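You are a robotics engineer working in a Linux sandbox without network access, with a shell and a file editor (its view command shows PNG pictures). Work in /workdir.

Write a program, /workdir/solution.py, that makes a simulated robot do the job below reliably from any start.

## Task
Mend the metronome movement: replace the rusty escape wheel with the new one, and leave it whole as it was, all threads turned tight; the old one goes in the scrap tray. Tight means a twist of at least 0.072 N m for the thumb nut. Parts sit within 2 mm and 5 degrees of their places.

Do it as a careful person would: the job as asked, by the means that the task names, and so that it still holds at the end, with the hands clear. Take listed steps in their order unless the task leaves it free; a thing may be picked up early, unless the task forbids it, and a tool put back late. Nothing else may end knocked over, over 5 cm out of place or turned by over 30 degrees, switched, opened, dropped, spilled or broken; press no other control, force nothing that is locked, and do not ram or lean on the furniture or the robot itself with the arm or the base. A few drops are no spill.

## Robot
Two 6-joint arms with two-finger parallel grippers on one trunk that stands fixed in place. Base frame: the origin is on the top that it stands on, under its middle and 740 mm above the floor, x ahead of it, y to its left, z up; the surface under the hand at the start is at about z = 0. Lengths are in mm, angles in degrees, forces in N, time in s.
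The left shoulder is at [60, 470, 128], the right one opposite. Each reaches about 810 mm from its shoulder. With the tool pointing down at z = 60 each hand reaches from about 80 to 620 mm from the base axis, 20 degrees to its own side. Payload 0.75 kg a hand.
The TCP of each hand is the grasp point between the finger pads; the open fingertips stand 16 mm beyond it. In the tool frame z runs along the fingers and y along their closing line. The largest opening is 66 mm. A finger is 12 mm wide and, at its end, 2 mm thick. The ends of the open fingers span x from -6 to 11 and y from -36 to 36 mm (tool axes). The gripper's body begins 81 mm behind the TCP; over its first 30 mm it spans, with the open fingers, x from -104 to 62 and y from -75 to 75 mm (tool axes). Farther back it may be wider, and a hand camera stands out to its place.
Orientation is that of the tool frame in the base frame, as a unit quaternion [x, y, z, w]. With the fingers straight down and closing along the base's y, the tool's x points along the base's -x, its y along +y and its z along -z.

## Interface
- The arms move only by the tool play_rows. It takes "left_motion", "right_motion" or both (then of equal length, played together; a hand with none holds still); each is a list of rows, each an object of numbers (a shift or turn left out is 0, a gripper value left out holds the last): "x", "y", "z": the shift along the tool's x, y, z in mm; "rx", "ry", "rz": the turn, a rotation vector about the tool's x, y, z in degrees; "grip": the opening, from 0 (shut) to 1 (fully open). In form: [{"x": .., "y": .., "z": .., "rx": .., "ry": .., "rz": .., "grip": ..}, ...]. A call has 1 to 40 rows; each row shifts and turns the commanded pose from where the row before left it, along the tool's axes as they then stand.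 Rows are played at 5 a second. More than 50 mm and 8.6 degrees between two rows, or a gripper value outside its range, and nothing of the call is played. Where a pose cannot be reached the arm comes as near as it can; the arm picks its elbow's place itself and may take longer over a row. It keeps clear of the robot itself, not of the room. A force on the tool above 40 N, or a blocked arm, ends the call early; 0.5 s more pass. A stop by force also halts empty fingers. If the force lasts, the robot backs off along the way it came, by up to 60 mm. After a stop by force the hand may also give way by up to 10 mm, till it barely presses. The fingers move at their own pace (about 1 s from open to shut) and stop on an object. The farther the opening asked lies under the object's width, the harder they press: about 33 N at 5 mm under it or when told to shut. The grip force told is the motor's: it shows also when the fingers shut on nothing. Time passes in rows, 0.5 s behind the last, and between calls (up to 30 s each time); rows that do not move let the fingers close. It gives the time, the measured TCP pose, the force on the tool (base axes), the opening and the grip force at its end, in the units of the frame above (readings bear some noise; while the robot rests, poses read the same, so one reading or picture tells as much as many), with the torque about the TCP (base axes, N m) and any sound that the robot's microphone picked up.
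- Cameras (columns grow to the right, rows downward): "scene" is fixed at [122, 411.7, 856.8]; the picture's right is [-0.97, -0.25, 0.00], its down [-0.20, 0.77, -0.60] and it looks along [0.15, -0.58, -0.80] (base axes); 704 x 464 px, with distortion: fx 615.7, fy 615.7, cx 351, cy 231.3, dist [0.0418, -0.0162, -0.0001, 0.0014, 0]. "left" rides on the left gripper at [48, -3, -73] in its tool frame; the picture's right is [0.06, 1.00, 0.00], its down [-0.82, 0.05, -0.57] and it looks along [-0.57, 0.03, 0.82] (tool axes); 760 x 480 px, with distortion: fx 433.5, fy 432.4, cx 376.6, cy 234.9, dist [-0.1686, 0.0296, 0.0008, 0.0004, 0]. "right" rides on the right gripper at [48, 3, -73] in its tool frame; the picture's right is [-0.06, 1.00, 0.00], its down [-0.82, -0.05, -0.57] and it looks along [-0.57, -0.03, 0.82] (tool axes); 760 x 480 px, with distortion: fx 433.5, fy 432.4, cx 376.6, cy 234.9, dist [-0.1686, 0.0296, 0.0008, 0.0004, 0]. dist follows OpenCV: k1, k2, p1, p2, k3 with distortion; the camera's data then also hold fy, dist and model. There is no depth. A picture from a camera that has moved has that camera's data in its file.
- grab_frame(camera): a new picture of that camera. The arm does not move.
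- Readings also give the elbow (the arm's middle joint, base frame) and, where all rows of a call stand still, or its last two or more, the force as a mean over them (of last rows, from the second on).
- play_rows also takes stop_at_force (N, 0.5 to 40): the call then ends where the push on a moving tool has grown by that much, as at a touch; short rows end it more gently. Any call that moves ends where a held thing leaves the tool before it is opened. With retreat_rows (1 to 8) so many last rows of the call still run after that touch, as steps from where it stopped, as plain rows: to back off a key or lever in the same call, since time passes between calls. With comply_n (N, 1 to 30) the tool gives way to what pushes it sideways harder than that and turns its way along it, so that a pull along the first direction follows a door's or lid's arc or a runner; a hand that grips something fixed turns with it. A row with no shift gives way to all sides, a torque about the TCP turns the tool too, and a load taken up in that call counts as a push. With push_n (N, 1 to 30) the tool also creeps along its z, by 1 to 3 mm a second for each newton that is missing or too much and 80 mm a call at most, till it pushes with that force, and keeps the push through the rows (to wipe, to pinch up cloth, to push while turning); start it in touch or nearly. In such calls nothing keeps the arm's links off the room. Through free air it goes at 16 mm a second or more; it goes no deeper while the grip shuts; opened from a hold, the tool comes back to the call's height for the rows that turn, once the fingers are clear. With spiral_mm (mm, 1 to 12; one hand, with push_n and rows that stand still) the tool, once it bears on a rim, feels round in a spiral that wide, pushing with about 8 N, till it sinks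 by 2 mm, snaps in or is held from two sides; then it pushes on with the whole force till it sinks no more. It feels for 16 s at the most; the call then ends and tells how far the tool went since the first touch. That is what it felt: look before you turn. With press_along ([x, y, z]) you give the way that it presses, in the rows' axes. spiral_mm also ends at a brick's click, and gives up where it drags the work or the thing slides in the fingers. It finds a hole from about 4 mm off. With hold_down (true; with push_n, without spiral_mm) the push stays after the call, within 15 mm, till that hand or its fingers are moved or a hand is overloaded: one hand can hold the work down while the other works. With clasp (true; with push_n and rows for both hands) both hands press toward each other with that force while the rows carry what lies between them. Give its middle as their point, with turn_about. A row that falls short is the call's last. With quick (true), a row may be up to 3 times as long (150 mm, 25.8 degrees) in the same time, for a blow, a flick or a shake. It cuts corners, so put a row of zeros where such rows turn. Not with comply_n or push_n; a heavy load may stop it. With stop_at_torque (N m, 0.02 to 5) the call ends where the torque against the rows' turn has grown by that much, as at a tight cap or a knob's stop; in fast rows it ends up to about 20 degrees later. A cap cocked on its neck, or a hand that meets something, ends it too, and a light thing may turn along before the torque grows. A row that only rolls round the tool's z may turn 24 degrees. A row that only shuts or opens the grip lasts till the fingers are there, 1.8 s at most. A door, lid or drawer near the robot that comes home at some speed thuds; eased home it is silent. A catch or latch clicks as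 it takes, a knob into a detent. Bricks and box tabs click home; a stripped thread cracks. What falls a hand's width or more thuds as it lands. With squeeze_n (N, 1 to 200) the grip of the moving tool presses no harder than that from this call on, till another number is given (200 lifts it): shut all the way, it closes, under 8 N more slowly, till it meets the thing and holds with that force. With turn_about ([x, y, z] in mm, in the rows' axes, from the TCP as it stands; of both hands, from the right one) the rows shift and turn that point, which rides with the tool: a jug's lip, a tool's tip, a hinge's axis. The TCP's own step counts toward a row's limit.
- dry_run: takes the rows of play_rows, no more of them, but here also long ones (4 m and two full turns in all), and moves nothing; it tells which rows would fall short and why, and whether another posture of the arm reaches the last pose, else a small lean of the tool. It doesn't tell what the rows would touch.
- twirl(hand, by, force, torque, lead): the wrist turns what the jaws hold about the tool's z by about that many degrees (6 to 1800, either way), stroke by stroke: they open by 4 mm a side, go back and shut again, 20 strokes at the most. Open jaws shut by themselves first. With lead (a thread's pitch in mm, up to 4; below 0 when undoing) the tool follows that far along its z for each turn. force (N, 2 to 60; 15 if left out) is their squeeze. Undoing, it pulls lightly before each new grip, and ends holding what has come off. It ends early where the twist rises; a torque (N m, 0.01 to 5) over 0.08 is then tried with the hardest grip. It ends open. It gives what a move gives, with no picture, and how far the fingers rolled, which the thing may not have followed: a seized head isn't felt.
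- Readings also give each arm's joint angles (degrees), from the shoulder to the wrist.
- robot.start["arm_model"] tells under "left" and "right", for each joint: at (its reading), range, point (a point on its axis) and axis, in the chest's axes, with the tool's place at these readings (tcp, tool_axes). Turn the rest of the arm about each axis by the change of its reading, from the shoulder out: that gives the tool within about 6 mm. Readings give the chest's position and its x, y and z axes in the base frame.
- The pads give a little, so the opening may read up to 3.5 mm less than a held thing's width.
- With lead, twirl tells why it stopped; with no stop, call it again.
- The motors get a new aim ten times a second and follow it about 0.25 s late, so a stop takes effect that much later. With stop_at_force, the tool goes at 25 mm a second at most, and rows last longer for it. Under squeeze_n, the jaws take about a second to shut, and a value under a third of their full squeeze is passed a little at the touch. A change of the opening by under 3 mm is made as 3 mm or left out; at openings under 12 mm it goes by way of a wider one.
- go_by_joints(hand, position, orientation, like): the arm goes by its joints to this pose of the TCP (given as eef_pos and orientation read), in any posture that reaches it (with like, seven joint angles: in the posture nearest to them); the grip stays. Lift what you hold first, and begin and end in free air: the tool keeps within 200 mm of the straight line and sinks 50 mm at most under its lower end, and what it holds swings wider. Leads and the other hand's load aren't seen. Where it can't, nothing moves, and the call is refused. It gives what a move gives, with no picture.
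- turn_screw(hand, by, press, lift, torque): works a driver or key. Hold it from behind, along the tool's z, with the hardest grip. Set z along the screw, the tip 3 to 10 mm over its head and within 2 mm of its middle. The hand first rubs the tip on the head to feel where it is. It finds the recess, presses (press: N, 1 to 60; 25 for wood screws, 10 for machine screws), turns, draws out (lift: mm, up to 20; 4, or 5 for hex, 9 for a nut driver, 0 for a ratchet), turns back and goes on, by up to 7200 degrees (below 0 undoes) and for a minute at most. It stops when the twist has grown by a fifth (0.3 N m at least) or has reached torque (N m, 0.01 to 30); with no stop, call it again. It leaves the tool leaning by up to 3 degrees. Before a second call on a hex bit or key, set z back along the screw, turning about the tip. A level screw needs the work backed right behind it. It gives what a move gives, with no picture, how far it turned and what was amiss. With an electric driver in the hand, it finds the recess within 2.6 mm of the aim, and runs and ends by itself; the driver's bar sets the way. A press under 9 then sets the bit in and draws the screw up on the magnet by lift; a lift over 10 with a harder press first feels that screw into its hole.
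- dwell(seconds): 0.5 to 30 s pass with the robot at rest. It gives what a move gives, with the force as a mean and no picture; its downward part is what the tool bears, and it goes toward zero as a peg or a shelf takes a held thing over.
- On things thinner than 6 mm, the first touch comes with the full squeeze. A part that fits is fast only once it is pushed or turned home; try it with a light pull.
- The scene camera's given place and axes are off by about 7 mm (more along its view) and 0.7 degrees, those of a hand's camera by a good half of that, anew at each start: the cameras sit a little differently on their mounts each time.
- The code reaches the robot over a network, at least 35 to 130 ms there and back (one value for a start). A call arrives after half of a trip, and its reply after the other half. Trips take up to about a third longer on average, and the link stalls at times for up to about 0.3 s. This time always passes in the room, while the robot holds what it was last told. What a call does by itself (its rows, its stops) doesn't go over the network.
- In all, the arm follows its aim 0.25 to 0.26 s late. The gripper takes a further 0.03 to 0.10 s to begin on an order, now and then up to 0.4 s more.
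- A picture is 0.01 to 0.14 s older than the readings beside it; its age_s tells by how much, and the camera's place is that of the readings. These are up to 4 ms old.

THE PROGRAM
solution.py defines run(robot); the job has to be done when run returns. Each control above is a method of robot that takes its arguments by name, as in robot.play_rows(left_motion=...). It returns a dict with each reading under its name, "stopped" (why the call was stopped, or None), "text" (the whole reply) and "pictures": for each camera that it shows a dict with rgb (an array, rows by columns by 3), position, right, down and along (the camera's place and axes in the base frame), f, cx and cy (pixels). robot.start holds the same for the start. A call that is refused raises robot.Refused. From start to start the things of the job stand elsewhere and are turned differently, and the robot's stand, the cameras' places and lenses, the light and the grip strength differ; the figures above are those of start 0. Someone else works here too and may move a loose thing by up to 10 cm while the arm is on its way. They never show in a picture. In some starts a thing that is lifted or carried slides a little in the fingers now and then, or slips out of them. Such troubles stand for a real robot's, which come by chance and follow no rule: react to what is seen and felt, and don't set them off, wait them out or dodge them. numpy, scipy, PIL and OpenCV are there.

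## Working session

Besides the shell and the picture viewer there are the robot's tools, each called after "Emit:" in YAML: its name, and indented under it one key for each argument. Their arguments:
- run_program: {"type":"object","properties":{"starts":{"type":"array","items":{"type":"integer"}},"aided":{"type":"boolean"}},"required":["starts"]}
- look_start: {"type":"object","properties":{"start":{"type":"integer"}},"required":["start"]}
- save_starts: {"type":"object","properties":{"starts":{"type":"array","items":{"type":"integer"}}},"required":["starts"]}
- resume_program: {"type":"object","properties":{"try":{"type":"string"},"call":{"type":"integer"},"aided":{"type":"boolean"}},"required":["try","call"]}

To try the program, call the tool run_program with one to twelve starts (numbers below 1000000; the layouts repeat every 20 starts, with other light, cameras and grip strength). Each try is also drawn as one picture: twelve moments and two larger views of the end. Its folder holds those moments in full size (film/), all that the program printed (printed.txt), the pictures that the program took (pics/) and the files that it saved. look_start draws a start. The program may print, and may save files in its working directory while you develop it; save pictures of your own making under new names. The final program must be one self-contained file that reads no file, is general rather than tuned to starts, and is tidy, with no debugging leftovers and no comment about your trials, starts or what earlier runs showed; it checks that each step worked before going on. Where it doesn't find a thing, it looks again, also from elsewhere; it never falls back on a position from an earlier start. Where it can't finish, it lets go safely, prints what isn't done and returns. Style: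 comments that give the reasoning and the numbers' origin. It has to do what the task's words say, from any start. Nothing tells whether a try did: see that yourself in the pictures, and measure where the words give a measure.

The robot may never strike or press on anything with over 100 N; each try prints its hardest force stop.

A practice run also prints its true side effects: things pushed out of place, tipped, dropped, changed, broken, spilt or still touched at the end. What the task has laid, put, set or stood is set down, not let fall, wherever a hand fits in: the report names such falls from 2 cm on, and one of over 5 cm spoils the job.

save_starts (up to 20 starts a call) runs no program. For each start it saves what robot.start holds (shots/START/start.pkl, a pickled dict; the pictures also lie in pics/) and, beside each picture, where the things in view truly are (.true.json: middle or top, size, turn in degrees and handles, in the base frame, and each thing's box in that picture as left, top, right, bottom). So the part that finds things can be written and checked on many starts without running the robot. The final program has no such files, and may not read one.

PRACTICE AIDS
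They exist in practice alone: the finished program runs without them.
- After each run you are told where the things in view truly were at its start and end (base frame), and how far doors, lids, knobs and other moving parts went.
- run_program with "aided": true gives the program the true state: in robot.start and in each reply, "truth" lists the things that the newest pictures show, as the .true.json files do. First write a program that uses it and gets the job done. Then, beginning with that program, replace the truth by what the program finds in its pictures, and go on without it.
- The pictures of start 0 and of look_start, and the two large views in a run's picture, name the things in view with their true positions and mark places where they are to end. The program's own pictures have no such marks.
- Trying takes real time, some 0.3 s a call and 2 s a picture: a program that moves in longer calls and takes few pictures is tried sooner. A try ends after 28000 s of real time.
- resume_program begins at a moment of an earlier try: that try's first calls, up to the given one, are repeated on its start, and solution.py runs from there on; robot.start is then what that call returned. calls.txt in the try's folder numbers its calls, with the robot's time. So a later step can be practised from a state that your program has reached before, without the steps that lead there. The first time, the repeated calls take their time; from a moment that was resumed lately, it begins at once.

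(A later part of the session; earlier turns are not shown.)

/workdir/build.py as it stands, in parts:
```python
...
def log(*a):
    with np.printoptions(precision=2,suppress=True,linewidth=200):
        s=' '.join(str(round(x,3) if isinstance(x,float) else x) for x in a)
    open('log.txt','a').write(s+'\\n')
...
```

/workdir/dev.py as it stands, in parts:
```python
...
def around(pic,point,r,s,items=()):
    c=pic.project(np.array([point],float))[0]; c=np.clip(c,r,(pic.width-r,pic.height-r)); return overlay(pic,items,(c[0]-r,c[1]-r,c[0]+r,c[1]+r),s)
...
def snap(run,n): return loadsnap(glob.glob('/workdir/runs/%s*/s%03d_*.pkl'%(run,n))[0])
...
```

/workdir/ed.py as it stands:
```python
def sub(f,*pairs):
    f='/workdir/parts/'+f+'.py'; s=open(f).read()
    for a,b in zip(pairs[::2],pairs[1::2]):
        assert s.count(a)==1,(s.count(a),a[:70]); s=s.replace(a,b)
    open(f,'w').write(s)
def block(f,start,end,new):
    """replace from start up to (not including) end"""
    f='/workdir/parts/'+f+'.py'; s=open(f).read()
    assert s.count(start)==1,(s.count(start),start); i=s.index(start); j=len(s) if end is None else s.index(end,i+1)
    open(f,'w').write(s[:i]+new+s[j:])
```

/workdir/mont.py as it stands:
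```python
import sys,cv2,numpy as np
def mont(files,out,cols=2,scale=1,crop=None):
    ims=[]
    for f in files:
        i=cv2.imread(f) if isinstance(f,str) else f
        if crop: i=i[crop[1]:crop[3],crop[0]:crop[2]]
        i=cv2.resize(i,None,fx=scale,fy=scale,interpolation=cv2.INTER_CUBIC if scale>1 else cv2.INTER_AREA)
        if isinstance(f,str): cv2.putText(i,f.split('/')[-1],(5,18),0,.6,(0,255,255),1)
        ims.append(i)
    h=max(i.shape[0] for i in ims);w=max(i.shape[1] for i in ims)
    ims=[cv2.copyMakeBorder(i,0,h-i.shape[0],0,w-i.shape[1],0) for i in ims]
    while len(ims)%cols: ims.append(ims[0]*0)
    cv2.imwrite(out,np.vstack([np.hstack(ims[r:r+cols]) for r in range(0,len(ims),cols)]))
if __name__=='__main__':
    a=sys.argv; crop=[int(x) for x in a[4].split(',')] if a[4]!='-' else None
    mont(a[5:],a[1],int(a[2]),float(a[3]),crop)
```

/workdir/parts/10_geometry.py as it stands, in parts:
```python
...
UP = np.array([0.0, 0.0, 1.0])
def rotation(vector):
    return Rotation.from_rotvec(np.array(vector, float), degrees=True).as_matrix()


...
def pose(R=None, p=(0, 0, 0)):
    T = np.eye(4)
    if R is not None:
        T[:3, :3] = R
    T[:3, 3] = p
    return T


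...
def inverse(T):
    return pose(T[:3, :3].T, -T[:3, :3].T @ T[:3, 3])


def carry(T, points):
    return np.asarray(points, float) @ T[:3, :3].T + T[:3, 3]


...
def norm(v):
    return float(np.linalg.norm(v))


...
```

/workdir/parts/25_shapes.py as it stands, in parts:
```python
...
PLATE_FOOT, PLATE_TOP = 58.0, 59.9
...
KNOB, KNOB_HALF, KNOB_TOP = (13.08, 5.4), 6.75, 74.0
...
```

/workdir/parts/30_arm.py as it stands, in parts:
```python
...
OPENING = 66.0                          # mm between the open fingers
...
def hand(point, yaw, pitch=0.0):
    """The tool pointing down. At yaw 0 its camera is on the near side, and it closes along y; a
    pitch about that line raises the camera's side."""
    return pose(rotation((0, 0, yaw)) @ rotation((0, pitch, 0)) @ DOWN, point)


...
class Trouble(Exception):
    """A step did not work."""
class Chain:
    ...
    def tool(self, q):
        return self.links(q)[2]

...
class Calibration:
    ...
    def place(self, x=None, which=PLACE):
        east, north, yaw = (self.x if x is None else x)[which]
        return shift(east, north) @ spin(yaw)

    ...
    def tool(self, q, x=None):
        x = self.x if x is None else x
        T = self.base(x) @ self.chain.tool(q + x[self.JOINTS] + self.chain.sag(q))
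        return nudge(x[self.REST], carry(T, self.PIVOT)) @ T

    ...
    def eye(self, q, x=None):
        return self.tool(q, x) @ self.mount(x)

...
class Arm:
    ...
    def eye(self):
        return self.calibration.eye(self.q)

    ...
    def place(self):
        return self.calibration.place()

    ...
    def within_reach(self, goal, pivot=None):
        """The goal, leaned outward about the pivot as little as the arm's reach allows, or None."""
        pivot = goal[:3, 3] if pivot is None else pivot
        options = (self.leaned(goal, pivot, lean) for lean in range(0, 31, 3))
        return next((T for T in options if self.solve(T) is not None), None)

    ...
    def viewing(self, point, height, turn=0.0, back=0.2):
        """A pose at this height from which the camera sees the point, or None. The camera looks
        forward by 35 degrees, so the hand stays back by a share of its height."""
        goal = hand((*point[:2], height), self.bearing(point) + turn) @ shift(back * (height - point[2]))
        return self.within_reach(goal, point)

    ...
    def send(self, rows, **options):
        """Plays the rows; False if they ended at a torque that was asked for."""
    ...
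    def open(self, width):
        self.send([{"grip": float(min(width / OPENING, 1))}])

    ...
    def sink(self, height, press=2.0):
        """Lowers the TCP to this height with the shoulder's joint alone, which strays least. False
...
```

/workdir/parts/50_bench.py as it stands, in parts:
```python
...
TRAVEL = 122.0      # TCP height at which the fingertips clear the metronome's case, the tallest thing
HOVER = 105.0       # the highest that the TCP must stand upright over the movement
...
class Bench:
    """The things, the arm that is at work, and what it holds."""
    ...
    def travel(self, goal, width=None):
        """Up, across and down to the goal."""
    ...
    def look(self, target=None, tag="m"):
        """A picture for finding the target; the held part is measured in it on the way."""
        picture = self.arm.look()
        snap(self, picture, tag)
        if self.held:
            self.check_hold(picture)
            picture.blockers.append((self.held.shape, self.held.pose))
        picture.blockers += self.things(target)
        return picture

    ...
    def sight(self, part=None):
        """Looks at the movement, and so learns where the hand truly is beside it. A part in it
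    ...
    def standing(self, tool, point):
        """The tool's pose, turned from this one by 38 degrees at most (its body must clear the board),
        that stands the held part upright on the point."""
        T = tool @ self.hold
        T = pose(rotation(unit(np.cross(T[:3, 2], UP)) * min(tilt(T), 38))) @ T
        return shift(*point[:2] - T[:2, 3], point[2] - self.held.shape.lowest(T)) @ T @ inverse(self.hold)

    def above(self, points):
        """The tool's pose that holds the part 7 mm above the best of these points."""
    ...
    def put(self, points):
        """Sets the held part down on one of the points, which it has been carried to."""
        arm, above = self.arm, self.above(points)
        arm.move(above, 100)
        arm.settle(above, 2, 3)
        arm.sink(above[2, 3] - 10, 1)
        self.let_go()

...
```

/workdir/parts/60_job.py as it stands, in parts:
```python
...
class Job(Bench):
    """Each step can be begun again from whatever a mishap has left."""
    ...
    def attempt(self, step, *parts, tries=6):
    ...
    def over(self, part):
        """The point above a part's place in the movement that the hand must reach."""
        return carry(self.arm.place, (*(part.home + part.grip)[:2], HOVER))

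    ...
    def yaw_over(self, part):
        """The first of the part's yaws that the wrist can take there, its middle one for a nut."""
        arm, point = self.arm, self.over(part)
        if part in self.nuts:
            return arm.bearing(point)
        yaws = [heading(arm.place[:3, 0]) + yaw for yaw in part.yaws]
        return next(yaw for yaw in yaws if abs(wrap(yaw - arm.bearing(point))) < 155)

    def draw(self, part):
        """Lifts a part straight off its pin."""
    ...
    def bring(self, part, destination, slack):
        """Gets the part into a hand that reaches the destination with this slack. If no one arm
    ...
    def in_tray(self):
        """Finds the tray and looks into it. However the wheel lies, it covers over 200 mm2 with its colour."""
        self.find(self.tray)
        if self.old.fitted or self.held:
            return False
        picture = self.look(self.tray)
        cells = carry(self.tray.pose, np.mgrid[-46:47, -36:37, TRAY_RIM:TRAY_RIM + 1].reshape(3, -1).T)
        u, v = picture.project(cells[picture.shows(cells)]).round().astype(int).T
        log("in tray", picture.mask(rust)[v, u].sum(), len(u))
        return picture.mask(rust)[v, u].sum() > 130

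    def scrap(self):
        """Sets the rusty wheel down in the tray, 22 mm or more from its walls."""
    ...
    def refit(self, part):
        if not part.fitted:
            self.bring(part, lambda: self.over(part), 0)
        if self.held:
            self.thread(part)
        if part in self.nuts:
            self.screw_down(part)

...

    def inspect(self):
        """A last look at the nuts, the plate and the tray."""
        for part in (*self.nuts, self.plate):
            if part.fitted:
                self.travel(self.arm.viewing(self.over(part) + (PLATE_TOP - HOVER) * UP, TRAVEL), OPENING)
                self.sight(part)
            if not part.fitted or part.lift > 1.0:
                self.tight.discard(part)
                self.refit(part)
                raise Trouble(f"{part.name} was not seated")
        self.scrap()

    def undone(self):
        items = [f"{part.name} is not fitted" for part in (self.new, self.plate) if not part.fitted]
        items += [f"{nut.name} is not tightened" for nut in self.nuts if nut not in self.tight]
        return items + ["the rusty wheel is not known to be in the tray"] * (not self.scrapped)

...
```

View /workdir/v.png

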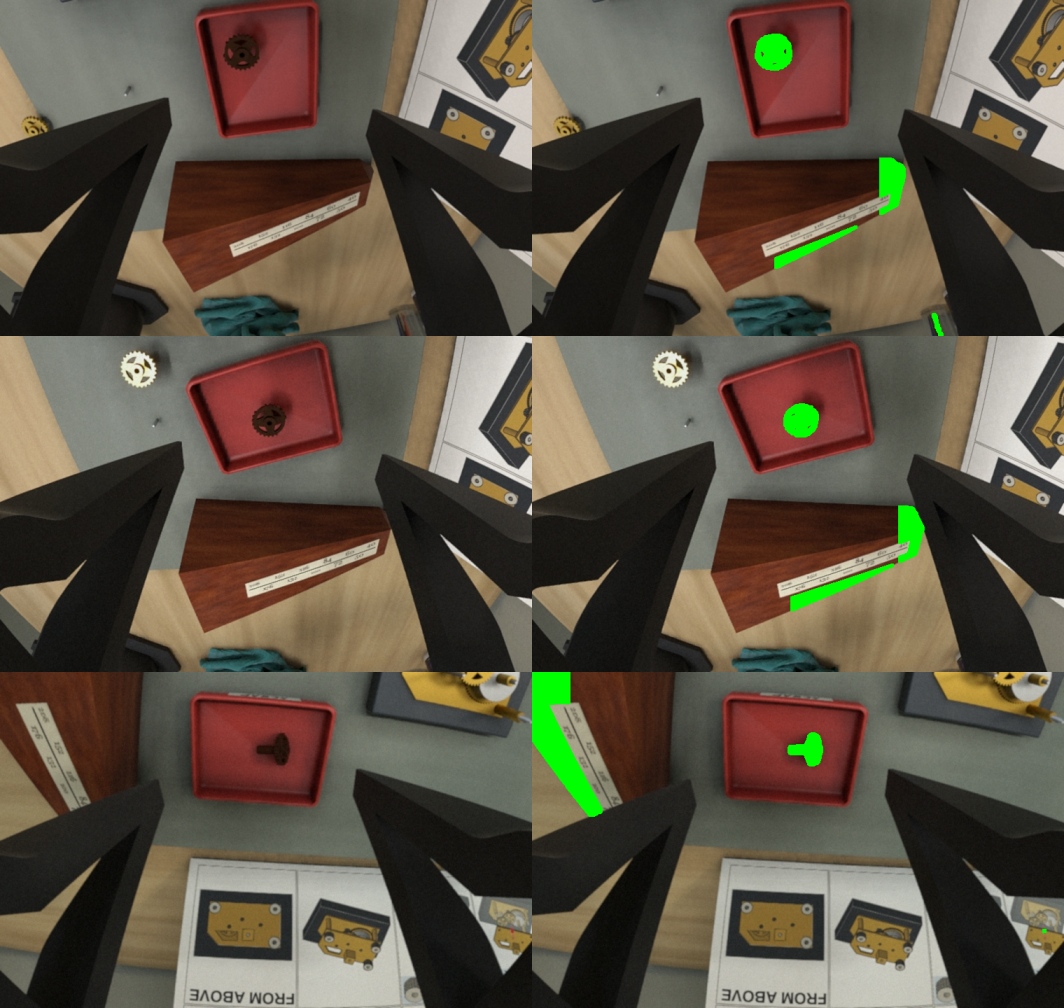

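```bash
cd /workdir && python - <<'E'
from ed import *
sub('60_job','        picture = self.look(self.tray)\n','        picture = self.arm.look()\n')
E
echo 29; sed -n '/^STEP inspect 1/,/^STEP inspect 3/p' runs/029_start29/log.txt | grep -vE "^(play|CHECK)" | cut -c1-190; echo; echo 31;  sed -n '/^STEP scrap 1/,/^STEP refit/p' runs/029_start31/log.txt | tail -42 | cut -c1-150; echo 21;  sed -n '/^STEP set_aside the front plate 1/,/^STEP scrap/p' runs/029_start21/log.txt | tail -32 | cut -c1-250
```

```text
29
STEP inspect 1 t 1706.8
snap 191 m
sight 0.764 564 sigma [1. 1. 1.] moved [-0.03  0.27 -0.42  0.1   0.05  0.19] play [ 0.4   0.45 -0.04]
gauge thumb nut 1 0.686 68 [-0.01 -0.02 -0.05 -0.    0.   -0.  ]
snap 192 m
sight 0.75 924 sigma [1. 1. 1.] moved [-0.05 -0.41 -0.18 -0.19 -0.16 -0.11] play [ 0.35  0.46 -0.02]
gauge thumb nut 2 0.763 68 [ 0.01  0.03 -0.05  0.   -0.   -0.  ]
snap 193 m
sight 0.769 696 sigma [1. 1. 1.] moved [-0.26 -0.18  0.27 -0.14  0.02  0.12] play [ 0.34  0.49 -0.05]
gauge thumb nut 3 0.715 68 [ 0.02  0.02 -0.12  0.   -0.   -0.  ]
snap 194 m
sight 0.852 311 sigma [1. 1. 1.] moved [-0.32  0.08 -0.16 -0.26  0.11 -0.06] play [0.29 0.55 0.04]
gauge the front plate 0.724 473 [-0.45  1.02  1.64  1.29 -0.29  0.41]
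TROUBLE the front plate is not down on its seat
STEP inspect 2 t 1724.6
snap 195 m
sight 0.757 186 sigma [4.05 4.05 1.  ] moved [ 0.13  0.36 -0.1   0.22 -0.01  0.13] play [0.3  0.54 0.05]
gauge thumb nut 1 0.756 68 [-0.04 -0.05 -0.07 -0.    0.   -0.  ]
snap 196 m
sight 0.789 412 sigma [1. 1. 1.] moved [ 0.14 -0.7  -0.17 -0.16 -0.17 -0.11] play [0.3  0.54 0.05]
gauge thumb nut 2 0.781 64 [ 0.02  0.03 -0.11  0.   -0.   -0.  ]
snap 197 m
sight 0.848 252 sigma [1. 1. 1.] moved [-0.55 -0.15  0.31 -0.2   0.11  0.04] play [0.31 0.54 0.05]
gauge thumb nut 3 0.701 64 [ 0.    0.01 -0.13  0.    0.   -0.  ]
snap 198 examine
snap 199 examine
examined the front plate [294.1  115.87  61.54] 0.749 872 [294.8  115.17  57.96] 0.745 -2.008 0.92668957
TROUBLE the front plate was not seated
STEP inspect 3 t 1740.5

31
play right 3 t 718.8 pos [303.31  -1.64  73.71] w 31.1 
play right 3 t 720.0 pos [303.41  -1.55  73.64] w 31.1 
play right 3 t 721.2 pos [303.4   -2.04  73.32] w 31.1 
settle 7 [ 0.1   0.46 -1.32 -0.09 -0.02  0.22]
snap 77 m
sight 0.679 555 sigma [1. 1. 1.] moved [-0.05  0.07 -0.07  0.14  0.21 -0.08] play [0. 0. 0.]
play right 7 t 723.4 pos [303.87  -0.68  64.72] w 31.1 
play right 3 t 724.6 pos [303.88  -0.76  64.72] w 31.1 
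play right 3 t 725.7 pos [303.65  -1.13  64.17] w 31.1 
settle 2 [-0.16 -0.48 -0.17  0.    0.08 -0.09]
play right 1 t 726.9 pos [303.69  -1.05  64.16] w 22.1 
snap 78 held
hold the rusty wheel 22.1 tight 0.676 236 [-0.13  0.03  0.   -0.01 -0.06 -0.28] wide 0.673 [-0.09 -0.04 -0.12 -0.18 -0.8  -0.15]
play right 9 t 729.5 pos [303.48  -1.46  70.93] w 22.1 
play right 11 t 732.3 pos [303.46  -1.43  82.19] w 22.1 
play right 11 t 735.1 pos [303.92  -1.15  95.23] w 22.1 
snap 79 m
hold the rusty wheel 22.1 tight 0.695 236 [-0.1  -0.   -0.04  0.13 -0.05 -0.35] wide 0.716 [-0.09  0.08  0.04  1.35 -0.95 -0.06]
sight 0.703 296 sigma [1.09 1.09 1.  ] moved [ 0.04 -0.13  0.01 -0.09  0.1  -0.  ] play [0. 0. 0.]
roomiest the rusty wheel 80 (np.float64(8.702834369827913), 10)
play right 5 t 737.4 pos [303.49  -1.74 108.56] w 22.1 
play right 9 t 739.8 pos [ 379.15 -115.8   113.4 ] w 22.1 
snap 80 carry
hold the rusty wheel 22.1 tight 0.65 236 [-0.09 -0.02 -0.06  0.16 -0.05 -0.23] wide 0.662 [-0.04 -0.07 -0.25  1.2  -0.94 -0.03]
tray 0.812 151 [-0.1  -0.45  0.74 -0.24 -0.16 -0.12]
roomiest the rusty wheel 80 (np.float64(8.776196248665887), 10)
play right 8 t 742.6 pos [ 378.39 -116.16   57.55] w 22.1 
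settle 0 [ 1.18 -0.54 -1.78 -0.28 -0.11 -0.08]
play right 6 t 744.3 pos [ 377.74 -116.81   56.15] w 22.1 
sink 11.784 0.0 1.4
play right 1 t 745.3 pos [ 377.44 -117.11   56.19] w 31.1 
play right 8 t 747.6 pos [ 376.4  -118.31   79.28] w 31.1 
play right 6 t 749.4 pos [ 375.31 -118.37  122.8 ] w 31.1 
play right 40 t 758.0 pos [ 377.   -142.48  171.5 ] w 65.9 
play right 1 t 758.8 pos [ 377.1  -142.38  171.7 ] w 65.9 
snap 81 examine
play right 24 t 764.3 pos [ 349.92 -117.43  169.18] w 65.9 
snap 82 examine
examined the scrap tray [ 378.16 -114.5    33.54] 0.66 717 [ 378.4  -114.71   11.94] 0.25 90.009 0.8479777
snap 83 m
in tray 266.0 6293
STEP refit the new wheel 1 t 764.3
21
play left 3 t 603.3 pos [324.33  76.38  86.31] w 21.8 
settle 1 [-0.71  0.59  0.69  0.02  0.04  0.1 ]
snap 64 m
sight 0.806 324 sigma [1. 1. 1.] moved [-0.24  0.31 -0.15 -0.03 -0.    0.02] play [ 0.02 -0.24  0.01]
play left 6 t 605.4 pos [323.12  77.39  78.33] w 21.8 
settle 0 [ 0.4  -0.28  0.67 -0.08 -0.1   0.1 ]
play left 1 t 606.4 pos [323.14  77.26  78.4 ] w 13.3 
snap 65 held
hold the front plate 13.3 tight 0.849 191 [-0.1   0.02 -0.18 -0.07  0.1  -0.17] wide 0.848 [-0.08  0.04 -0.25 -0.11  0.23 -0.15]
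play left 7 t 608.6 pos [322.71  77.55  82.43] w 13.3 
play left 9 t 611.0 pos [321.58  79.02  89.41] w 13.3 
snap 66 m
hold the front plate 13.3 tight 0.821 192 [-0.12  0.   -0.18 -0.08  0.13 -0.17] wide 0.824 [-0.1   0.03 -0.25 -0.11  0.27 -0.15]
sight 0.0 4 sigma [1.04 1.05 1.  ] moved [0. 0. 0. 0. 0. 0.] play [-0.02 -0.31  0.08]
roomiest the front plate 16 (np.float64(9.681586254901116), 10)
play left 4 t 612.6 pos [320.04  81.46  97.94] w 13.3 
play left 11 t 615.4 pos [383.25 280.85 101.85] w 13.3 
snap 67 carry
hold the front plate 13.3 tight 0.793 194 [-0.18 -0.06 -0.19  0.09  0.19 -0.1 ] wide 0.794 [-0.16 -0.06 -0.26  0.11  0.36 -0.04]
roomiest the front plate 16 (np.float64(9.691186882812369), 10)
play left 8 t 617.7 pos [385.83 283.14  45.87] w 0.0 ['stopped in row 6 (left hand): the held thing left the tool; the commanded pose is now the measured one']
TROUBLE stopped in row 6 (left hand): the held thing left the tool; the commanded pose is now the measured one
STEP set_aside the front plate 2 t 617.7
CHECKPOINT set_aside_3_2 t 617.7
play left 1 t 618.7 pos [385.76 282.81  45.94] w 9.9 
play left 8 t 620.9 pos [385.11 283.86 123.02] w 10.0 
play left 6 t 622.6 pos [340.54 272.69 163.04] w 66.0 
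snap 68 examine
play left 23 t 628.0 pos [359.32 304.71 157.63] w 66.0 
snap 69 examine
examined the front plate [369.86 277.54  14.9 ] 0.868 1073 [368.47 277.22  12.6 ] 0.365 -0.074 0.999068
STEP scrap 1 t 628.0
```

```bash
cd /workdir && python - <<'E'
from ed import *
sub('50_bench','''        arm.sink(above[2, 3] - 10, 1)
''','''        arm.sink(above[2, 3] - 5, 4)            # this far, only friction can hold the arm up
        arm.sink(above[2, 3] - 10, 1)
''')
block('60_job','    def inspect(self):','    def undone(self):','''    def inspect(self):
        """A last look at the tray, and at the nuts. If they are down, so are the plate and the wheel."""
        for nut in self.nuts:
            if nut.fitted:
                self.travel(self.arm.viewing(self.over(nut) + (PLATE_TOP - HOVER) * UP, TRAVEL), OPENING)
                self.sight(nut)
            if not nut.fitted or nut.lift > 1.0:
                self.tight.discard(nut)
                self.refit(nut)
                raise Trouble(f"{nut.name} was not seated")
        self.scrap()

''')
E
cat > harness.py <<'E'

# ---- practice harness: lets go on purpose, to exercise the recoveries
_truth={'now':[]}
class Spy:
    def __init__(s,r): s.__dict__['r']=r
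    def __getattr__(s,k): return getattr(s.r,k)
    def grab_frame(s,**k):
        o=s.r.grab_frame(**k); _truth['now']=o.get('truth') or []; return o
def told(name):
    key={'thu':'thumb nut','fro':'front plate','rus':'rusty','new':'new wheel','scr':'tray'}[name.replace('the ','')[:3]]
    return [(t.get('centre'),t.get('tilt'),t.get('yaw')) for t in _truth['now'] if key in t.get('name','') and 'centre' in t]
_ex=Bench.examine
def _examine(self,thing,point):
    r=_ex(self,thing,point); log('TRUTH',r,told(thing.name)); return r
Bench.examine=_examine
def slip(job):
    arm=job.arm; log('SLIP',job.held.name,'at',(inverse(arm.place)@arm.tool@job.hold)[:3,3])
    arm.send([{"grip":float((job.held.width+12)/OPENING)}]); arm.send([{"grip":0.0}])
def trial(job,part,where,rng):
    state={'n':0}
    def dropping(part):
        if part.fitted and part is not job.old and state['n']: log('OUTCOME on its pin'); return
        job.bring(part,lambda: job.over(part),0)
        if part.fitted:
            if state['n']: log('OUTCOME on its pin'); return
            job.draw(part)
        if state['n']==0:
            state['n']=1; arm=job.arm
            home=carry(arm.place,part.home)
            if where=='board':
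                a=rng.uniform(60,200); p=carry(arm.place,(0,0,0))+rotation((0,0,a))@(rng.uniform(85,115),0,0); p[0]=max(p[0],225); p[2]=KNOB_TOP+7
            elif where=='hover': p=home+np.r_[rng.normal(0,1.5,2),0]; p[2]=part.tip+rng.uniform(3,12)
            else: p=home+np.r_[rng.normal(0,15,2),0]; p[2]=KNOB_TOP+7
            yaw=job.yaw_over(part)
            job.travel(arm.within_reach(job.standing(hand(p,yaw),p) if part.round else pose(arm.place[:3,:3],p)@inverse(job.hold)))
            slip(job); raise Trouble('SLIP '+where)
        log('OUTCOME held',told(part.name))
    job.attempt(dropping,part)
def begin(robot):
    job=Job(Spy(robot)); rng=np.random.default_rng(int(abs(robot.start['left_eef_pos'][0]*1000+robot.start['right_eef_pos'][1]*77)))
    return job,rng
E
cat > h1.py <<'E'
def run(robot):
    job,rng=begin(robot)
    try:
        job.attempt(job.prepare); nut=job.nuts[int(rng.integers(3))]
        job.attempt(job.set_aside,nut)
        for where in ('board','board','over','hover','board','hover'): trial(job,nut,where,rng)
        job.attempt(job.refit,nut)
    except Trouble as t: print('gave up',t)
E
python build.py harness.py h1.py
```

```text
(no output)
```

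Emit:
run_program:
  starts: [2,8]
  aided: true

```text
start 2: the program ran to its end; ended at 535 s after 284 calls; force stops 3, the hardest at 62 N; side effects: clock plate is still touched; picture: runs/030_start2/film.png
truly, at the start (base frame, mm): spring barrel middle [300.0, 90.0, 45.0], turned -90.0 degrees; new wheel middle [215.0, -92.0, 25.0], turned 103.0 degrees; front plate middle [300.0, 70.0, 66.0], turned -90.0 degrees; thumb nut middle [279.0, 108.0, 66.0], turned -90.0 degrees; thumb nut middle [321.0, 108.0, 66.0], turned -90.0 degrees; thumb nut middle [281.0, 31.0, 66.0], turned -90.0 degrees; rusty escape wheel middle [304.0, 51.0, 45.0], turned -90.0 degrees; scrap tray top [385.0, -43.0, 17.0], turned -179.0 degrees; metronome case middle [388.0, -192.0, 58.0], turned 0.0 degrees; movement frame middle [300.0, 70.0, 41.0], turned -90.0 degrees; metronome workboard middle [335.0, 70.0, 13.0], turned -90.0 degrees; scrap tray middle [385.0, -43.0, 23.0], turned -179.0 degrees; metronome leaflet middle [616.0, 73.0, 133.0], turned -89.0 degrees
truly, at the end (base frame, mm): spring barrel middle [249.0, 95.0, 45.0], turned -54.0 degrees; new wheel middle [215.0, -92.0, 25.0], turned 103.0 degrees; front plate middle [261.0, 79.0, 66.0], turned -54.0 degrees; thumb nut middle [221.0, 97.0, 66.0], turned -54.0 degrees; thumb nut middle [255.0, 122.0, 70.0], turned -36.0 degrees; thumb nut middle [269.0, 37.0, 66.0], turned -54.0 degrees; scrap tray top [385.0, -43.0, 17.0], turned -179.0 degrees; movement frame middle [261.0, 79.0, 41.0], turned -54.0 degrees; metronome workboard middle [335.0, 70.0, 13.0], turned -90.0 degrees; scrap tray middle [385.0, -43.0, 23.0], turned -179.0 degrees; metronome case middle [388.0, -192.0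, 58.0], turned 0.0 degrees; teal t-shirt middle [308.0, -581.0, 32.0], its own corners (two of the hem, then the upper outer ends) [[229.0, -585.0, 1.0], [301.0, -577.0, 1.0], [358.0, -679.0, 1.0], [253.0, -504.0, 1.0]], the middle of its top edge [392.0, -603.0, 5.0], 20% lying open; metronome leaflet middle [616.0, 73.0, 133.0], turned -89.0 degrees
Trying again: SLIP board.
Trying again: SLIP board.
Trying again: SLIP over.
Trying again: SLIP hover.
Trying again: stopped in row 6 (left hand): the held thing left the tool; the commanded pose is now the measured one.
Trying again: stopped in row 3 (left hand): the force on the tool passed its limit at 62 N (the readings are from after the stop); the commanded pose is now the measured one.
Trying again: thumb nut 3 is not where it was.
Trying again: stopped in row 4 (left hand): the force on the tool passed its limit at 43 N (the readings are from after the stop); the commanded pose is now the measured one.
Trying again: the hand cannot get at thumb nut 3.
gave up stopped in row 4 (left hand): the force on the tool passed its limit at 40 N (the readings are from after the stop); the commanded pose is now the measured one

start 8: the program ran to its end; ended at 688 s after 371 calls; force stops 0; side effects: none; picture: runs/030_start8/film.png
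truly, at the start (base frame, mm): spring barrel middle [300.0, 40.0, 45.0], turned -90.0 degrees; centre wheel middle [294.0, 17.0, 45.0], turned -90.0 degrees; new wheel middle [203.0, -86.0, 25.0], turned -29.0 degrees; front plate middle [300.0, 20.0, 66.0], turned -90.0 degrees; thumb nut middle [279.0, 58.0, 66.0], turned -90.0 degrees; thumb nut middle [321.0, 58.0, 66.0], turned -90.0 degrees; thumb nut middle [281.0, -19.0, 66.0], turned -90.0 degrees; rusty escape wheel middle [304.0, 1.0, 45.0], turned -90.0 degrees; scrap tray top [380.0, -115.0, 17.0], turned -90.0 degrees; metronome case middle [387.0, -242.0, 58.0], turned 0.0 degrees; scrap tray middle [380.0, -115.0, 23.0], turned -90.0 degrees; movement frame middle [300.0, 20.0, 41.0], turned -90.0 degrees; metronome workboard middle [335.0, 20.0, 13.0], turned -90.0 degrees; metronome leaflet middle [622.0, 27.0, 133.0], turned -90.0 degrees
truly, at the end (base frame, mm): spring barrel middle [299.0, 40.0, 45.0], turned -91.0 degrees; centre wheel middle [293.0, 17.0, 45.0], turned -91.0 degrees; new wheel middle [203.0, -86.0, 25.0], turned -29.0 degrees; front plate middle [299.0, 20.0, 66.0], turned -91.0 degrees; thumb nut middle [279.0, 59.0, 66.0], turned -91.0 degrees; thumb nut middle [280.0, -18.0, 66.0], turned -165.0 degrees; scrap tray top [380.0, -115.0, 17.0], turned -90.0 degrees; movement frame middle [299.0, 20.0, 41.0], turned -91.0 degrees; metronome workboard middle [335.0, 20.0, 13.0], turned -90.0 degrees; scrap tray middle [380.0, -115.0, 23.0], turned -90.0 degrees; metronome case middle [388.0, -242.0, 58.0], turned 0.0 degrees; metronome leaflet middle [622.0, 27.0, 133.0], turned -90.0 degrees; teal t-shirt middle [308.0, -631.0, 32.0], its own corners (two of the hem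, then the upper outer ends) [[229.0, -635.0, 1.0], [301.0, -627.0, 1.0], [357.0, -729.0, 1.0], [253.0, -554.0, 1.0]], the middle of its top edge [392.0, -653.0, 5.0], 20% lying open
Trying again: SLIP board.
Trying again: SLIP board.
Trying again: SLIP over.
Trying again: SLIP hover.
Trying again: SLIP board.
Trying again: SLIP hover.
```

```bash
cd /workdir; for s in 8 2; do echo == $s; sed -n '/^STEP dropping/,$p' runs/030_start$s/log.txt | grep -E "^(SLIP|TROUBLE|examined|TRUTH|OUTCOME|hover|blocked|rest|gauge|pick|roomiest)" | sed -E 's/thumb nut/n/; s/np.float64//g; s/ +/ /g; s/([0-9]\.[0-9]{2})[0-9]+/\1/g' | cut -c1-175 | head -64; done
```

```text
== 8
examined n 1 [217.19 40.83 23.9 ] 0.91 136 [217.27 41.7 13.02] 0.50 4.99 1.0
TRUTH True [([279.0, 58.0, 66.0], 0, -90.0), ([321.0, 58.0, 66.0], 0, -90.0), ([223.0, 48.0, 19.0], 0, -55.0)]
roomiest n 1 107 ((9.84), 10)
pick n 1 0.77 68 [ 0.28 -0.23 -0.01 0. -0.01 0. ]
pick n 1 0.66 68 [-0.03 -0.22 -0.05 0.01 0.01 0. ]
SLIP n 1 at [-68.45 52.7 80.72]
TROUBLE SLIP board
examined n 1 [226.85 67.32 24. ] 0.89 136 [227.11 67.15 12.45] 0.12 23.28 1.0
TRUTH True [([279.0, 58.0, 66.0], 0, -90.0), ([321.0, 58.0, 66.0], 0, -90.0), ([232.0, 74.0, 19.0], 0, -43.0)]
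roomiest n 1 105 ((7.75), (8.72))
pick n 1 0.85 68 [-0.44 0.01 0.04 0.01 0.03 -0. ]
pick n 1 0.76 68 [-0.16 -0.02 -0.07 0. -0.01 0. ]
OUTCOME held [([279.0, 58.0, 66.0], 0, -90.0), ([321.0, 58.0, 66.0], 0, -90.0), ([232.0, 75.0, 19.0], 1, -42.0)]
SLIP n 1 at [44.55 96.56 79.56]
TROUBLE SLIP board
examined n 1 [341.36 107.43 24. ] 0.75 136 [341.24 107.56 12.22] 0.30 113.25 1.0
TRUTH True [([279.0, 58.0, 66.0], 0, -90.0), ([321.0, 58.0, 66.0], 0, -90.0), ([345.0, 116.0, 19.0], 0, 47.0)]
roomiest n 1 103 ((9.85), 10)
pick n 1 0.56 68 [-0.32 0.25 -0.01 0.02 -0.01 0. ]
pick n 1 0.66 68 [ 0.09 0.2 -0.05 0.02 -0.02 0. ]
OUTCOME held [([279.0, 58.0, 66.0], 0, -90.0), ([321.0, 58.0, 66.0], 0, -90.0), ([344.0, 117.0, 19.0], 0, 48.0)]
SLIP n 1 at [-21.36 -64.38 82.13]
TROUBLE SLIP over
examined n 1 [270.12 -52.47 24. ] 0.75 136 [268.28 -67.97 9.96] 0.27 113.05 1.0
TRUTH True [([279.0, 58.0, 66.0], 0, -90.0), ([321.0, 58.0, 66.0], 0, -90.0), ([276.0, -61.0, 19.0], 180, -54.0)]
roomiest n 1 77 ((6.88), (9.17))
pick n 1 0.58 68 [-0.1 0.01 -0.05 -0. -0.01 0. ]
pick n 1 0.60 68 [-0.08 0.07 -0.06 0.01 -0.02 0. ]
OUTCOME held [([279.0, 58.0, 66.0], 0, -90.0), ([321.0, 58.0, 66.0], 0, -90.0), ([277.0, -61.0, 19.0], 180, -54.0)]
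SLIP n 1 at [-18.89 -37.41 76.78]
TROUBLE SLIP hover
examined n 1 [273.76 -23.63 24. ] 0.71 112 [273.83 -26.7 56.77] 0.05 0.00 1.0
TRUTH True [([279.0, 58.0, 66.0], 0, -90.0), ([321.0, 58.0, 66.0], 0, -90.0), ([281.0, -19.0, 66.0], 180, -26.0)]
OUTCOME on its pin
gauge n 1 0.57 68 [ 0.03 -0.01 -1.96 0. -0. -0. ]
SLIP n 1 at [34.34 80.04 82.42]
TROUBLE SLIP board
examined n 1 [330.38 90.86 24. ] 0.71 136 [330.83 90.19 10.02] 0.49 -2.21 1.0
TRUTH True [([279.0, 58.0, 66.0], 0, -90.0), ([321.0, 58.0, 66.0], 0, -90.0), ([335.0, 99.0, 19.0], 180, -28.0)]
roomiest n 1 71 ((7.92), (9.51))
pick n 1 0.69 68 [-0.02 -0.64 -0.02 -0. 0.01 0. ]
pick n 1 0.69 68 [-0.32 -0.25 0.03 0.01 0. -0. ]
OUTCOME held [([279.0, 58.0, 66.0], 0, -90.0), ([321.0, 58.0, 66.0], 0, -90.0), ([335.0, 99.0, 19.0], 179, -22.0)]
SLIP n 1 at [-16.56 -38.01 76.1 ]
TROUBLE SLIP hover
examined n 1 [275.38 -25.18 24. ] 0.73 136 [294.09 -19.51 59.66] 0.06 -0.00 1.0
TRUTH True [([279.0, 58.0, 66.0], 0, -90.0), ([321.0, 58.0, 66.0], 0, -90.0), ([300.0, -11.0, 66.0], 0, 43.0)]
roomiest n 1 100 ((3.08), (3.34))
pick n 1 0.82 68 [-0.28 0.49 -0.01 0. 0. 0. ]
pick n 1 0.74 68 [-0.24 -0.24 0.01 0.02 0.02 -0. ]
OUTCOME held [([279.0, 58.0, 66.0], 0, -90.0), ([321.0, 58.0, 66.0], 0, -90.0), ([300.0, -11.0, 66.0], 0, 43.0)]
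hover n 1 (0, 0) [-0.33 0.16 2.72]
rest n 1 [-0.36 0.35 4.11]
gauge n 1 0.68 68 [-0.07 -0. 3.71 0. 0. -0. ]
gauge n 1 0.69 68 [-0.12 -0.01 3.36 -0. 0. -0. ]
gauge n 1 0.63 68 [-0.02 -0. 2.65 -0. 0. -0. ]
gauge n 1 0.59 68 [ 0.04 0. 2.09 -0. -0. 0. ]
gauge n 1 0.65 68 [-0. 0.01 1.39 -0. 0. 0. ]
gauge n 1 0.63 68 [0.04 0.01 0.68 0. 0. 0. ]
gauge n 1 0.64 68 [ 0.04 0.02 0.16 0. -0. 0. ]
== 2
examined n 3 [224.61 97.59 23.99] 0.88 136 [224.09 97.81 12.86] 1.02 -6.43 1.0
TRUTH True [([279.0, 108.0, 66.0], 0, -90.0), ([222.0, 96.0, 19.0], 0, -102.0), ([281.0, 31.0, 66.0], 0, -90.0)]
roomiest n 3 106 ((9.67), 10)
pick n 3 0.86 68 [ 0.29 0.01 0.02 -0.01 0.01 -0. ]
pick n 3 0.75 68 [-0.15 0.17 -0.02 0.01 0.01 0. ]
SLIP n 3 at [-2.52 90.43 81.24]
TROUBLE SLIP board
examined n 3 [298.36 161.85 24. ] 0.81 136 [298.83 161.24 12.88] 0.22 35.64 1.0
TRUTH True [([279.0, 108.0, 66.0], 0, -90.0), ([297.0, 160.0, 19.0], 0, -59.0), ([281.0, 31.0, 66.0], 0, -90.0)]
roomiest n 3 106 ((7.81), 10)
pick n 3 0.55 68 [ 0.14 0.02 -0.03 0.02 -0.01 0. ]
pick n 3 0.57 68 [ 0.32 -0. -0.09 0.05 0.01 0. ]
OUTCOME held [([279.0, 108.0, 66.0], 0, -90.0), ([297.0, 160.0, 19.0], 0, -59.0), ([281.0, 31.0, 66.0], 0, -90.0)]
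SLIP n 3 at [-48.39 101.72 81.3 ]
TROUBLE SLIP board
examined n 3 [252.66 173.43 24. ] 0.78 136 [253.16 172.61 13.16] 0.29 51.02 1.0
TRUTH True [([279.0, 108.0, 66.0], 0, -90.0), ([252.0, 171.0, 19.0], 0, -43.0), ([281.0, 31.0, 66.0], 0, -90.0)]
roomiest n 3 106 ((9.79), 10)
pick n 3 0.70 68 [ 0.13 0.09 0.03 0. 0.03 -0. ]
pick n 3 0.55 68 [-0.15 -0.04 0.01 0.01 -0.03 -0. ]
OUTCOME held [([279.0, 108.0, 66.0], 0, -90.0), ([252.0, 172.0, 19.0], 0, -44.0), ([281.0, 31.0, 66.0], 0, -90.0)]
SLIP n 3 at [12.63 26.83 79.83]
TROUBLE SLIP over
examined n 3 [314.26 97.23 24. ] 0.79 136 [314.22 97.45 60.25] 0.14 -0.00 1.0
TRUTH True [([279.0, 108.0, 66.0], 0, -90.0), ([313.0, 96.0, 66.0], 0, -61.0), ([281.0, 31.0, 66.0], 0, -90.0)]
roomiest n 3 56 ((3.08), (3.45))
pick n 3 0.87 68 [ 0.3 -0.07 -0.01 -0.01 0.04 0. ]
pick n 3 0.69 68 [-0.01 0.04 -0.02 0.01 0.05 0. ]
OUTCOME held [([279.0, 108.0, 66.0], 0, -90.0), ([313.0, 97.0, 66.0], 0, -69.0), ([281.0, 31.0, 66.0], 0, -90.0)]
SLIP n 3 at [21.05 37.85 79.73]
TROUBLE SLIP hover
examined n 3 [322.71 108.76 24. ] 0.78 136 [323.08 108.88 63.75] 0.07 -0.00 1.0
TRUTH True [([279.0, 108.0, 66.0], 0, -90.0), ([321.0, 108.0, 70.0], 0, -25.0), ([281.0, 31.0, 66.0], 0, -90.0)]
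OUTCOME on its pin
gauge n 3 0.69 68 [ 0.02 0.01 4.14 0. 0. -0. ]
TROUBLE stopped in row 6 (left hand): the held thing left the tool; the commanded pose is now the measured one
examined n 3 [226.13 137.28 24. ] 0.73 92 [257.51 126.51 28.47] 113.38 -56.95 1.0
TRUTH True [([218.0, 105.0, 66.0], 0, -54.0), ([251.0, 130.0, 70.0], 0, -31.0), ([265.0, 44.0, 66.0], 0, -54.0)]
roomiest n 3 2 ((0.12), (5.59))
pick n 3 0.48 61 [ 2.06 1.03 -1.38 0.03 -0.01 -0. ]
TROUBLE stopped in row 3 (left hand): the force on the tool passed its limit at 62 N (the readings are from after the stop); the commanded pose is now the measured one
examined n 3 [251.93 132.36 22.78] 0.72 96 [257.46 125.02 28.34] 106.73 -58.11 1.0
TRUTH True [([218.0, 103.0, 66.0], 0, -54.0), ([252.0, 128.0, 70.0], 0, -31.0), ([266.0, 42.0, 66.0], 0, -54.0)]
roomiest n 3 2 ((-9.08), (4.39))
pick n 3 0.39 52 [ 2.13 2.47 -6.6 0. 0.01 0. ]
TROUBLE n 3 is not where it was
examined n 3 [251.25 133.53 25.17] 0.78 94 [251.78 119.66 25.59] 106.91 -58.07 0.96
TRUTH True [([218.0, 103.0, 66.0], 0, -54.0), ([252.0, 128.0, 70.0], 0, -31.0), ([266.0, 42.0, 66.0], 0, -54.0)]
roomiest n 3 2 ((-22.23), (-0.73))
pick n 3 0.44 62 [-0.26 1.77 -6.54 -0.01 -0. -0. ]
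TROUBLE stopped in row 4 (left hand): the force on the tool passed its limit at 43 N (the readings are from after the stop); the commanded pose is now the measured one
examined n 3 [247.78 122.12 24.58] 0.80 93 [246.1 109.62 27.62] 107.10 -58.02 0.88
TRUTH True [([221.0, 98.0, 66.0], 0, -54.0), ([255.0, 123.0, 70.0], 0, -37.0), ([268.0, 38.0, 66.0], 0, -54.0)]
TROUBLE the hand cannot get at n 3
examined n 3 [239.85 118.07 24.38] 0.75 92 [227.96 95.51 26.12] 108.25 -57.74 1.0
TRUTH True [([221.0, 98.0, 66.0], 0, -54.0), ([255.0, 123.0, 70.0], 0, -37.0), ([268.0, 38.0, 66.0], 0, -54.0)]
roomiest n 3 4 ((-19.59), 10)
pick n 3 0.47 68 [ 3.23 -0.05 -5.51 0.01 0.02 0. ]
TROUBLE stopped in row 4 (left hand): the force on the tool passed its limit at 40 N (the readings are from after the stop); the commanded pose is now the measured one
```

```bash
cd /workdir && awk '/^OUTCOME on its pin/{f=1} f{print}' runs/030_start2/log.txt | grep -v CHECK | sed -n '8,26p' | cut -c1-200; grep -E "^(snap .* (pick|held|examine)|SLIP)" runs/030_start8/log.txt | tr '\n' ';' | sed 's/snap //g; s/thumb nut 1 at//g' | cut -c1-900
cat > v.py <<'E'
from dev import *
import re
ims=[]; ns=[]
for l in open('runs/030_start8/log.txt'):
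    m=re.match(r'snap (\d+) (examine|pick)',l)
    if m: ns.append(int(m[1]))
    if l.startswith('examined thumb'):
        p0=np.array(re.findall(r'\[(.*?)\]',l)[1].split(),float); print(p0,ns[-2:]); cur=p0
        if abs(p0[2]-10)<1 or abs(p0[2]-12.45)<.1:
            for n in (ns[-2],ns[-1],ns[-1]+1,ns[-1]+2):
                p=snap('030_start8',n); r=int(16*433/norm(p.eye[:3,3]-p0)); ims.append(cv2.resize(around(p,p0+6*UP,r,4),(280,280),interpolation=cv2.INTER_CUBIC))
mont([np.uint8(255*(i/255)**0.7) for i in ims],'v.png',4)
E
python v.py
```

```text
play left 6 t 403.8 pos [325.4  107.52  93.2 ] w 22.4 
play left 3 t 405.0 pos [325.5  107.24  93.28] w 22.4 
play left 3 t 406.2 pos [324.87 107.48  92.36] w 22.4 
play left 3 t 407.7 pos [324.69 107.94  92.65] w 22.4 
play left 3 t 408.9 pos [324.82 107.44  92.75] w 22.4 
play left 3 t 410.2 pos [324.81 106.41  91.26] w 22.4 
settle 5 [-0.27  0.08  0.88  0.08 -0.04  0.08]
snap 53 m
sight 0.751 462 sigma [1. 1. 1.] moved [ 0.16  0.08 -0.17 -0.04  0.02  0.03] play [-0.01 -0.04  0.01]
play left 6 t 412.4 pos [324.63 106.08  83.38] w 22.4 
settle 0 [ 0.03  0.54  0.75  0.14 -0.1   0.03]
play left 1 t 413.8 pos [325.05 106.38  83.31] w 13.7 
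snap 54 held
hold thumb nut 3 13.7 tight 0.638 39 [ 0.04  0.03 -0.02  0.03  0.03  0.  ] wide 0.728 [ 0.09 -0.29 -0.58  0.7   1.34  0.  ]
play left 8 t 416.3 pos [321.48 108.37  84.65] w 13.4 
snap 55 m
hold thumb nut 3 13.4 tight 0.659 38 [ 0.05 -0.03 -0.01  0.02  0.02  0.  ] wide 0.737 [ 0.24 -0.22 -0.51 -0.1   1.8   0.  ]
sight 0.733 377 sigma [1.02 1.02 1.  ] moved [-2.15  1.32  0.28  0.42 -0.14  2.1 ] play [-0.02 -0.03 -0.01]
play left 4 t 418.1 pos [317.58 110.87  89.2 ] w 13.3 
8 examine;9 examine;12 examine;13 examine;27 held;30 examine;31 examine;32 pick;33 pick;34 held;SLIP  [-68.45  52.7   80.72];35 examine;36 examine;37 pick;38 pick;39 held;SLIP  [44.55 96.56 79.56];40 examine;41 examine;42 pick;43 pick;44 held;SLIP  [-21.36 -64.38  82.13];45 examine;46 examine;47 pick;48 pick;49 held;SLIP  [-18.89 -37.41  76.78];50 examine;51 examine;54 held;SLIP  [34.34 80.04 82.42];56 examine;57 examine;58 pick;59 pick;60 held;SLIP  [-16.56 -38.01  76.1 ];61 examine;62 examine;63 pick;64 pick;65 held;
[217.27  41.7   13.02] [30, 31]
[227.11  67.15  12.45] [35, 36]
[341.24 107.56  12.22] [40, 41]
[268.28 -67.97   9.96] [45, 46]
[273.83 -26.7   56.77] [50, 51]
[330.83  90.19  10.02] [56, 57]
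[294.09 -19.51  59.66] [61, 62]
```

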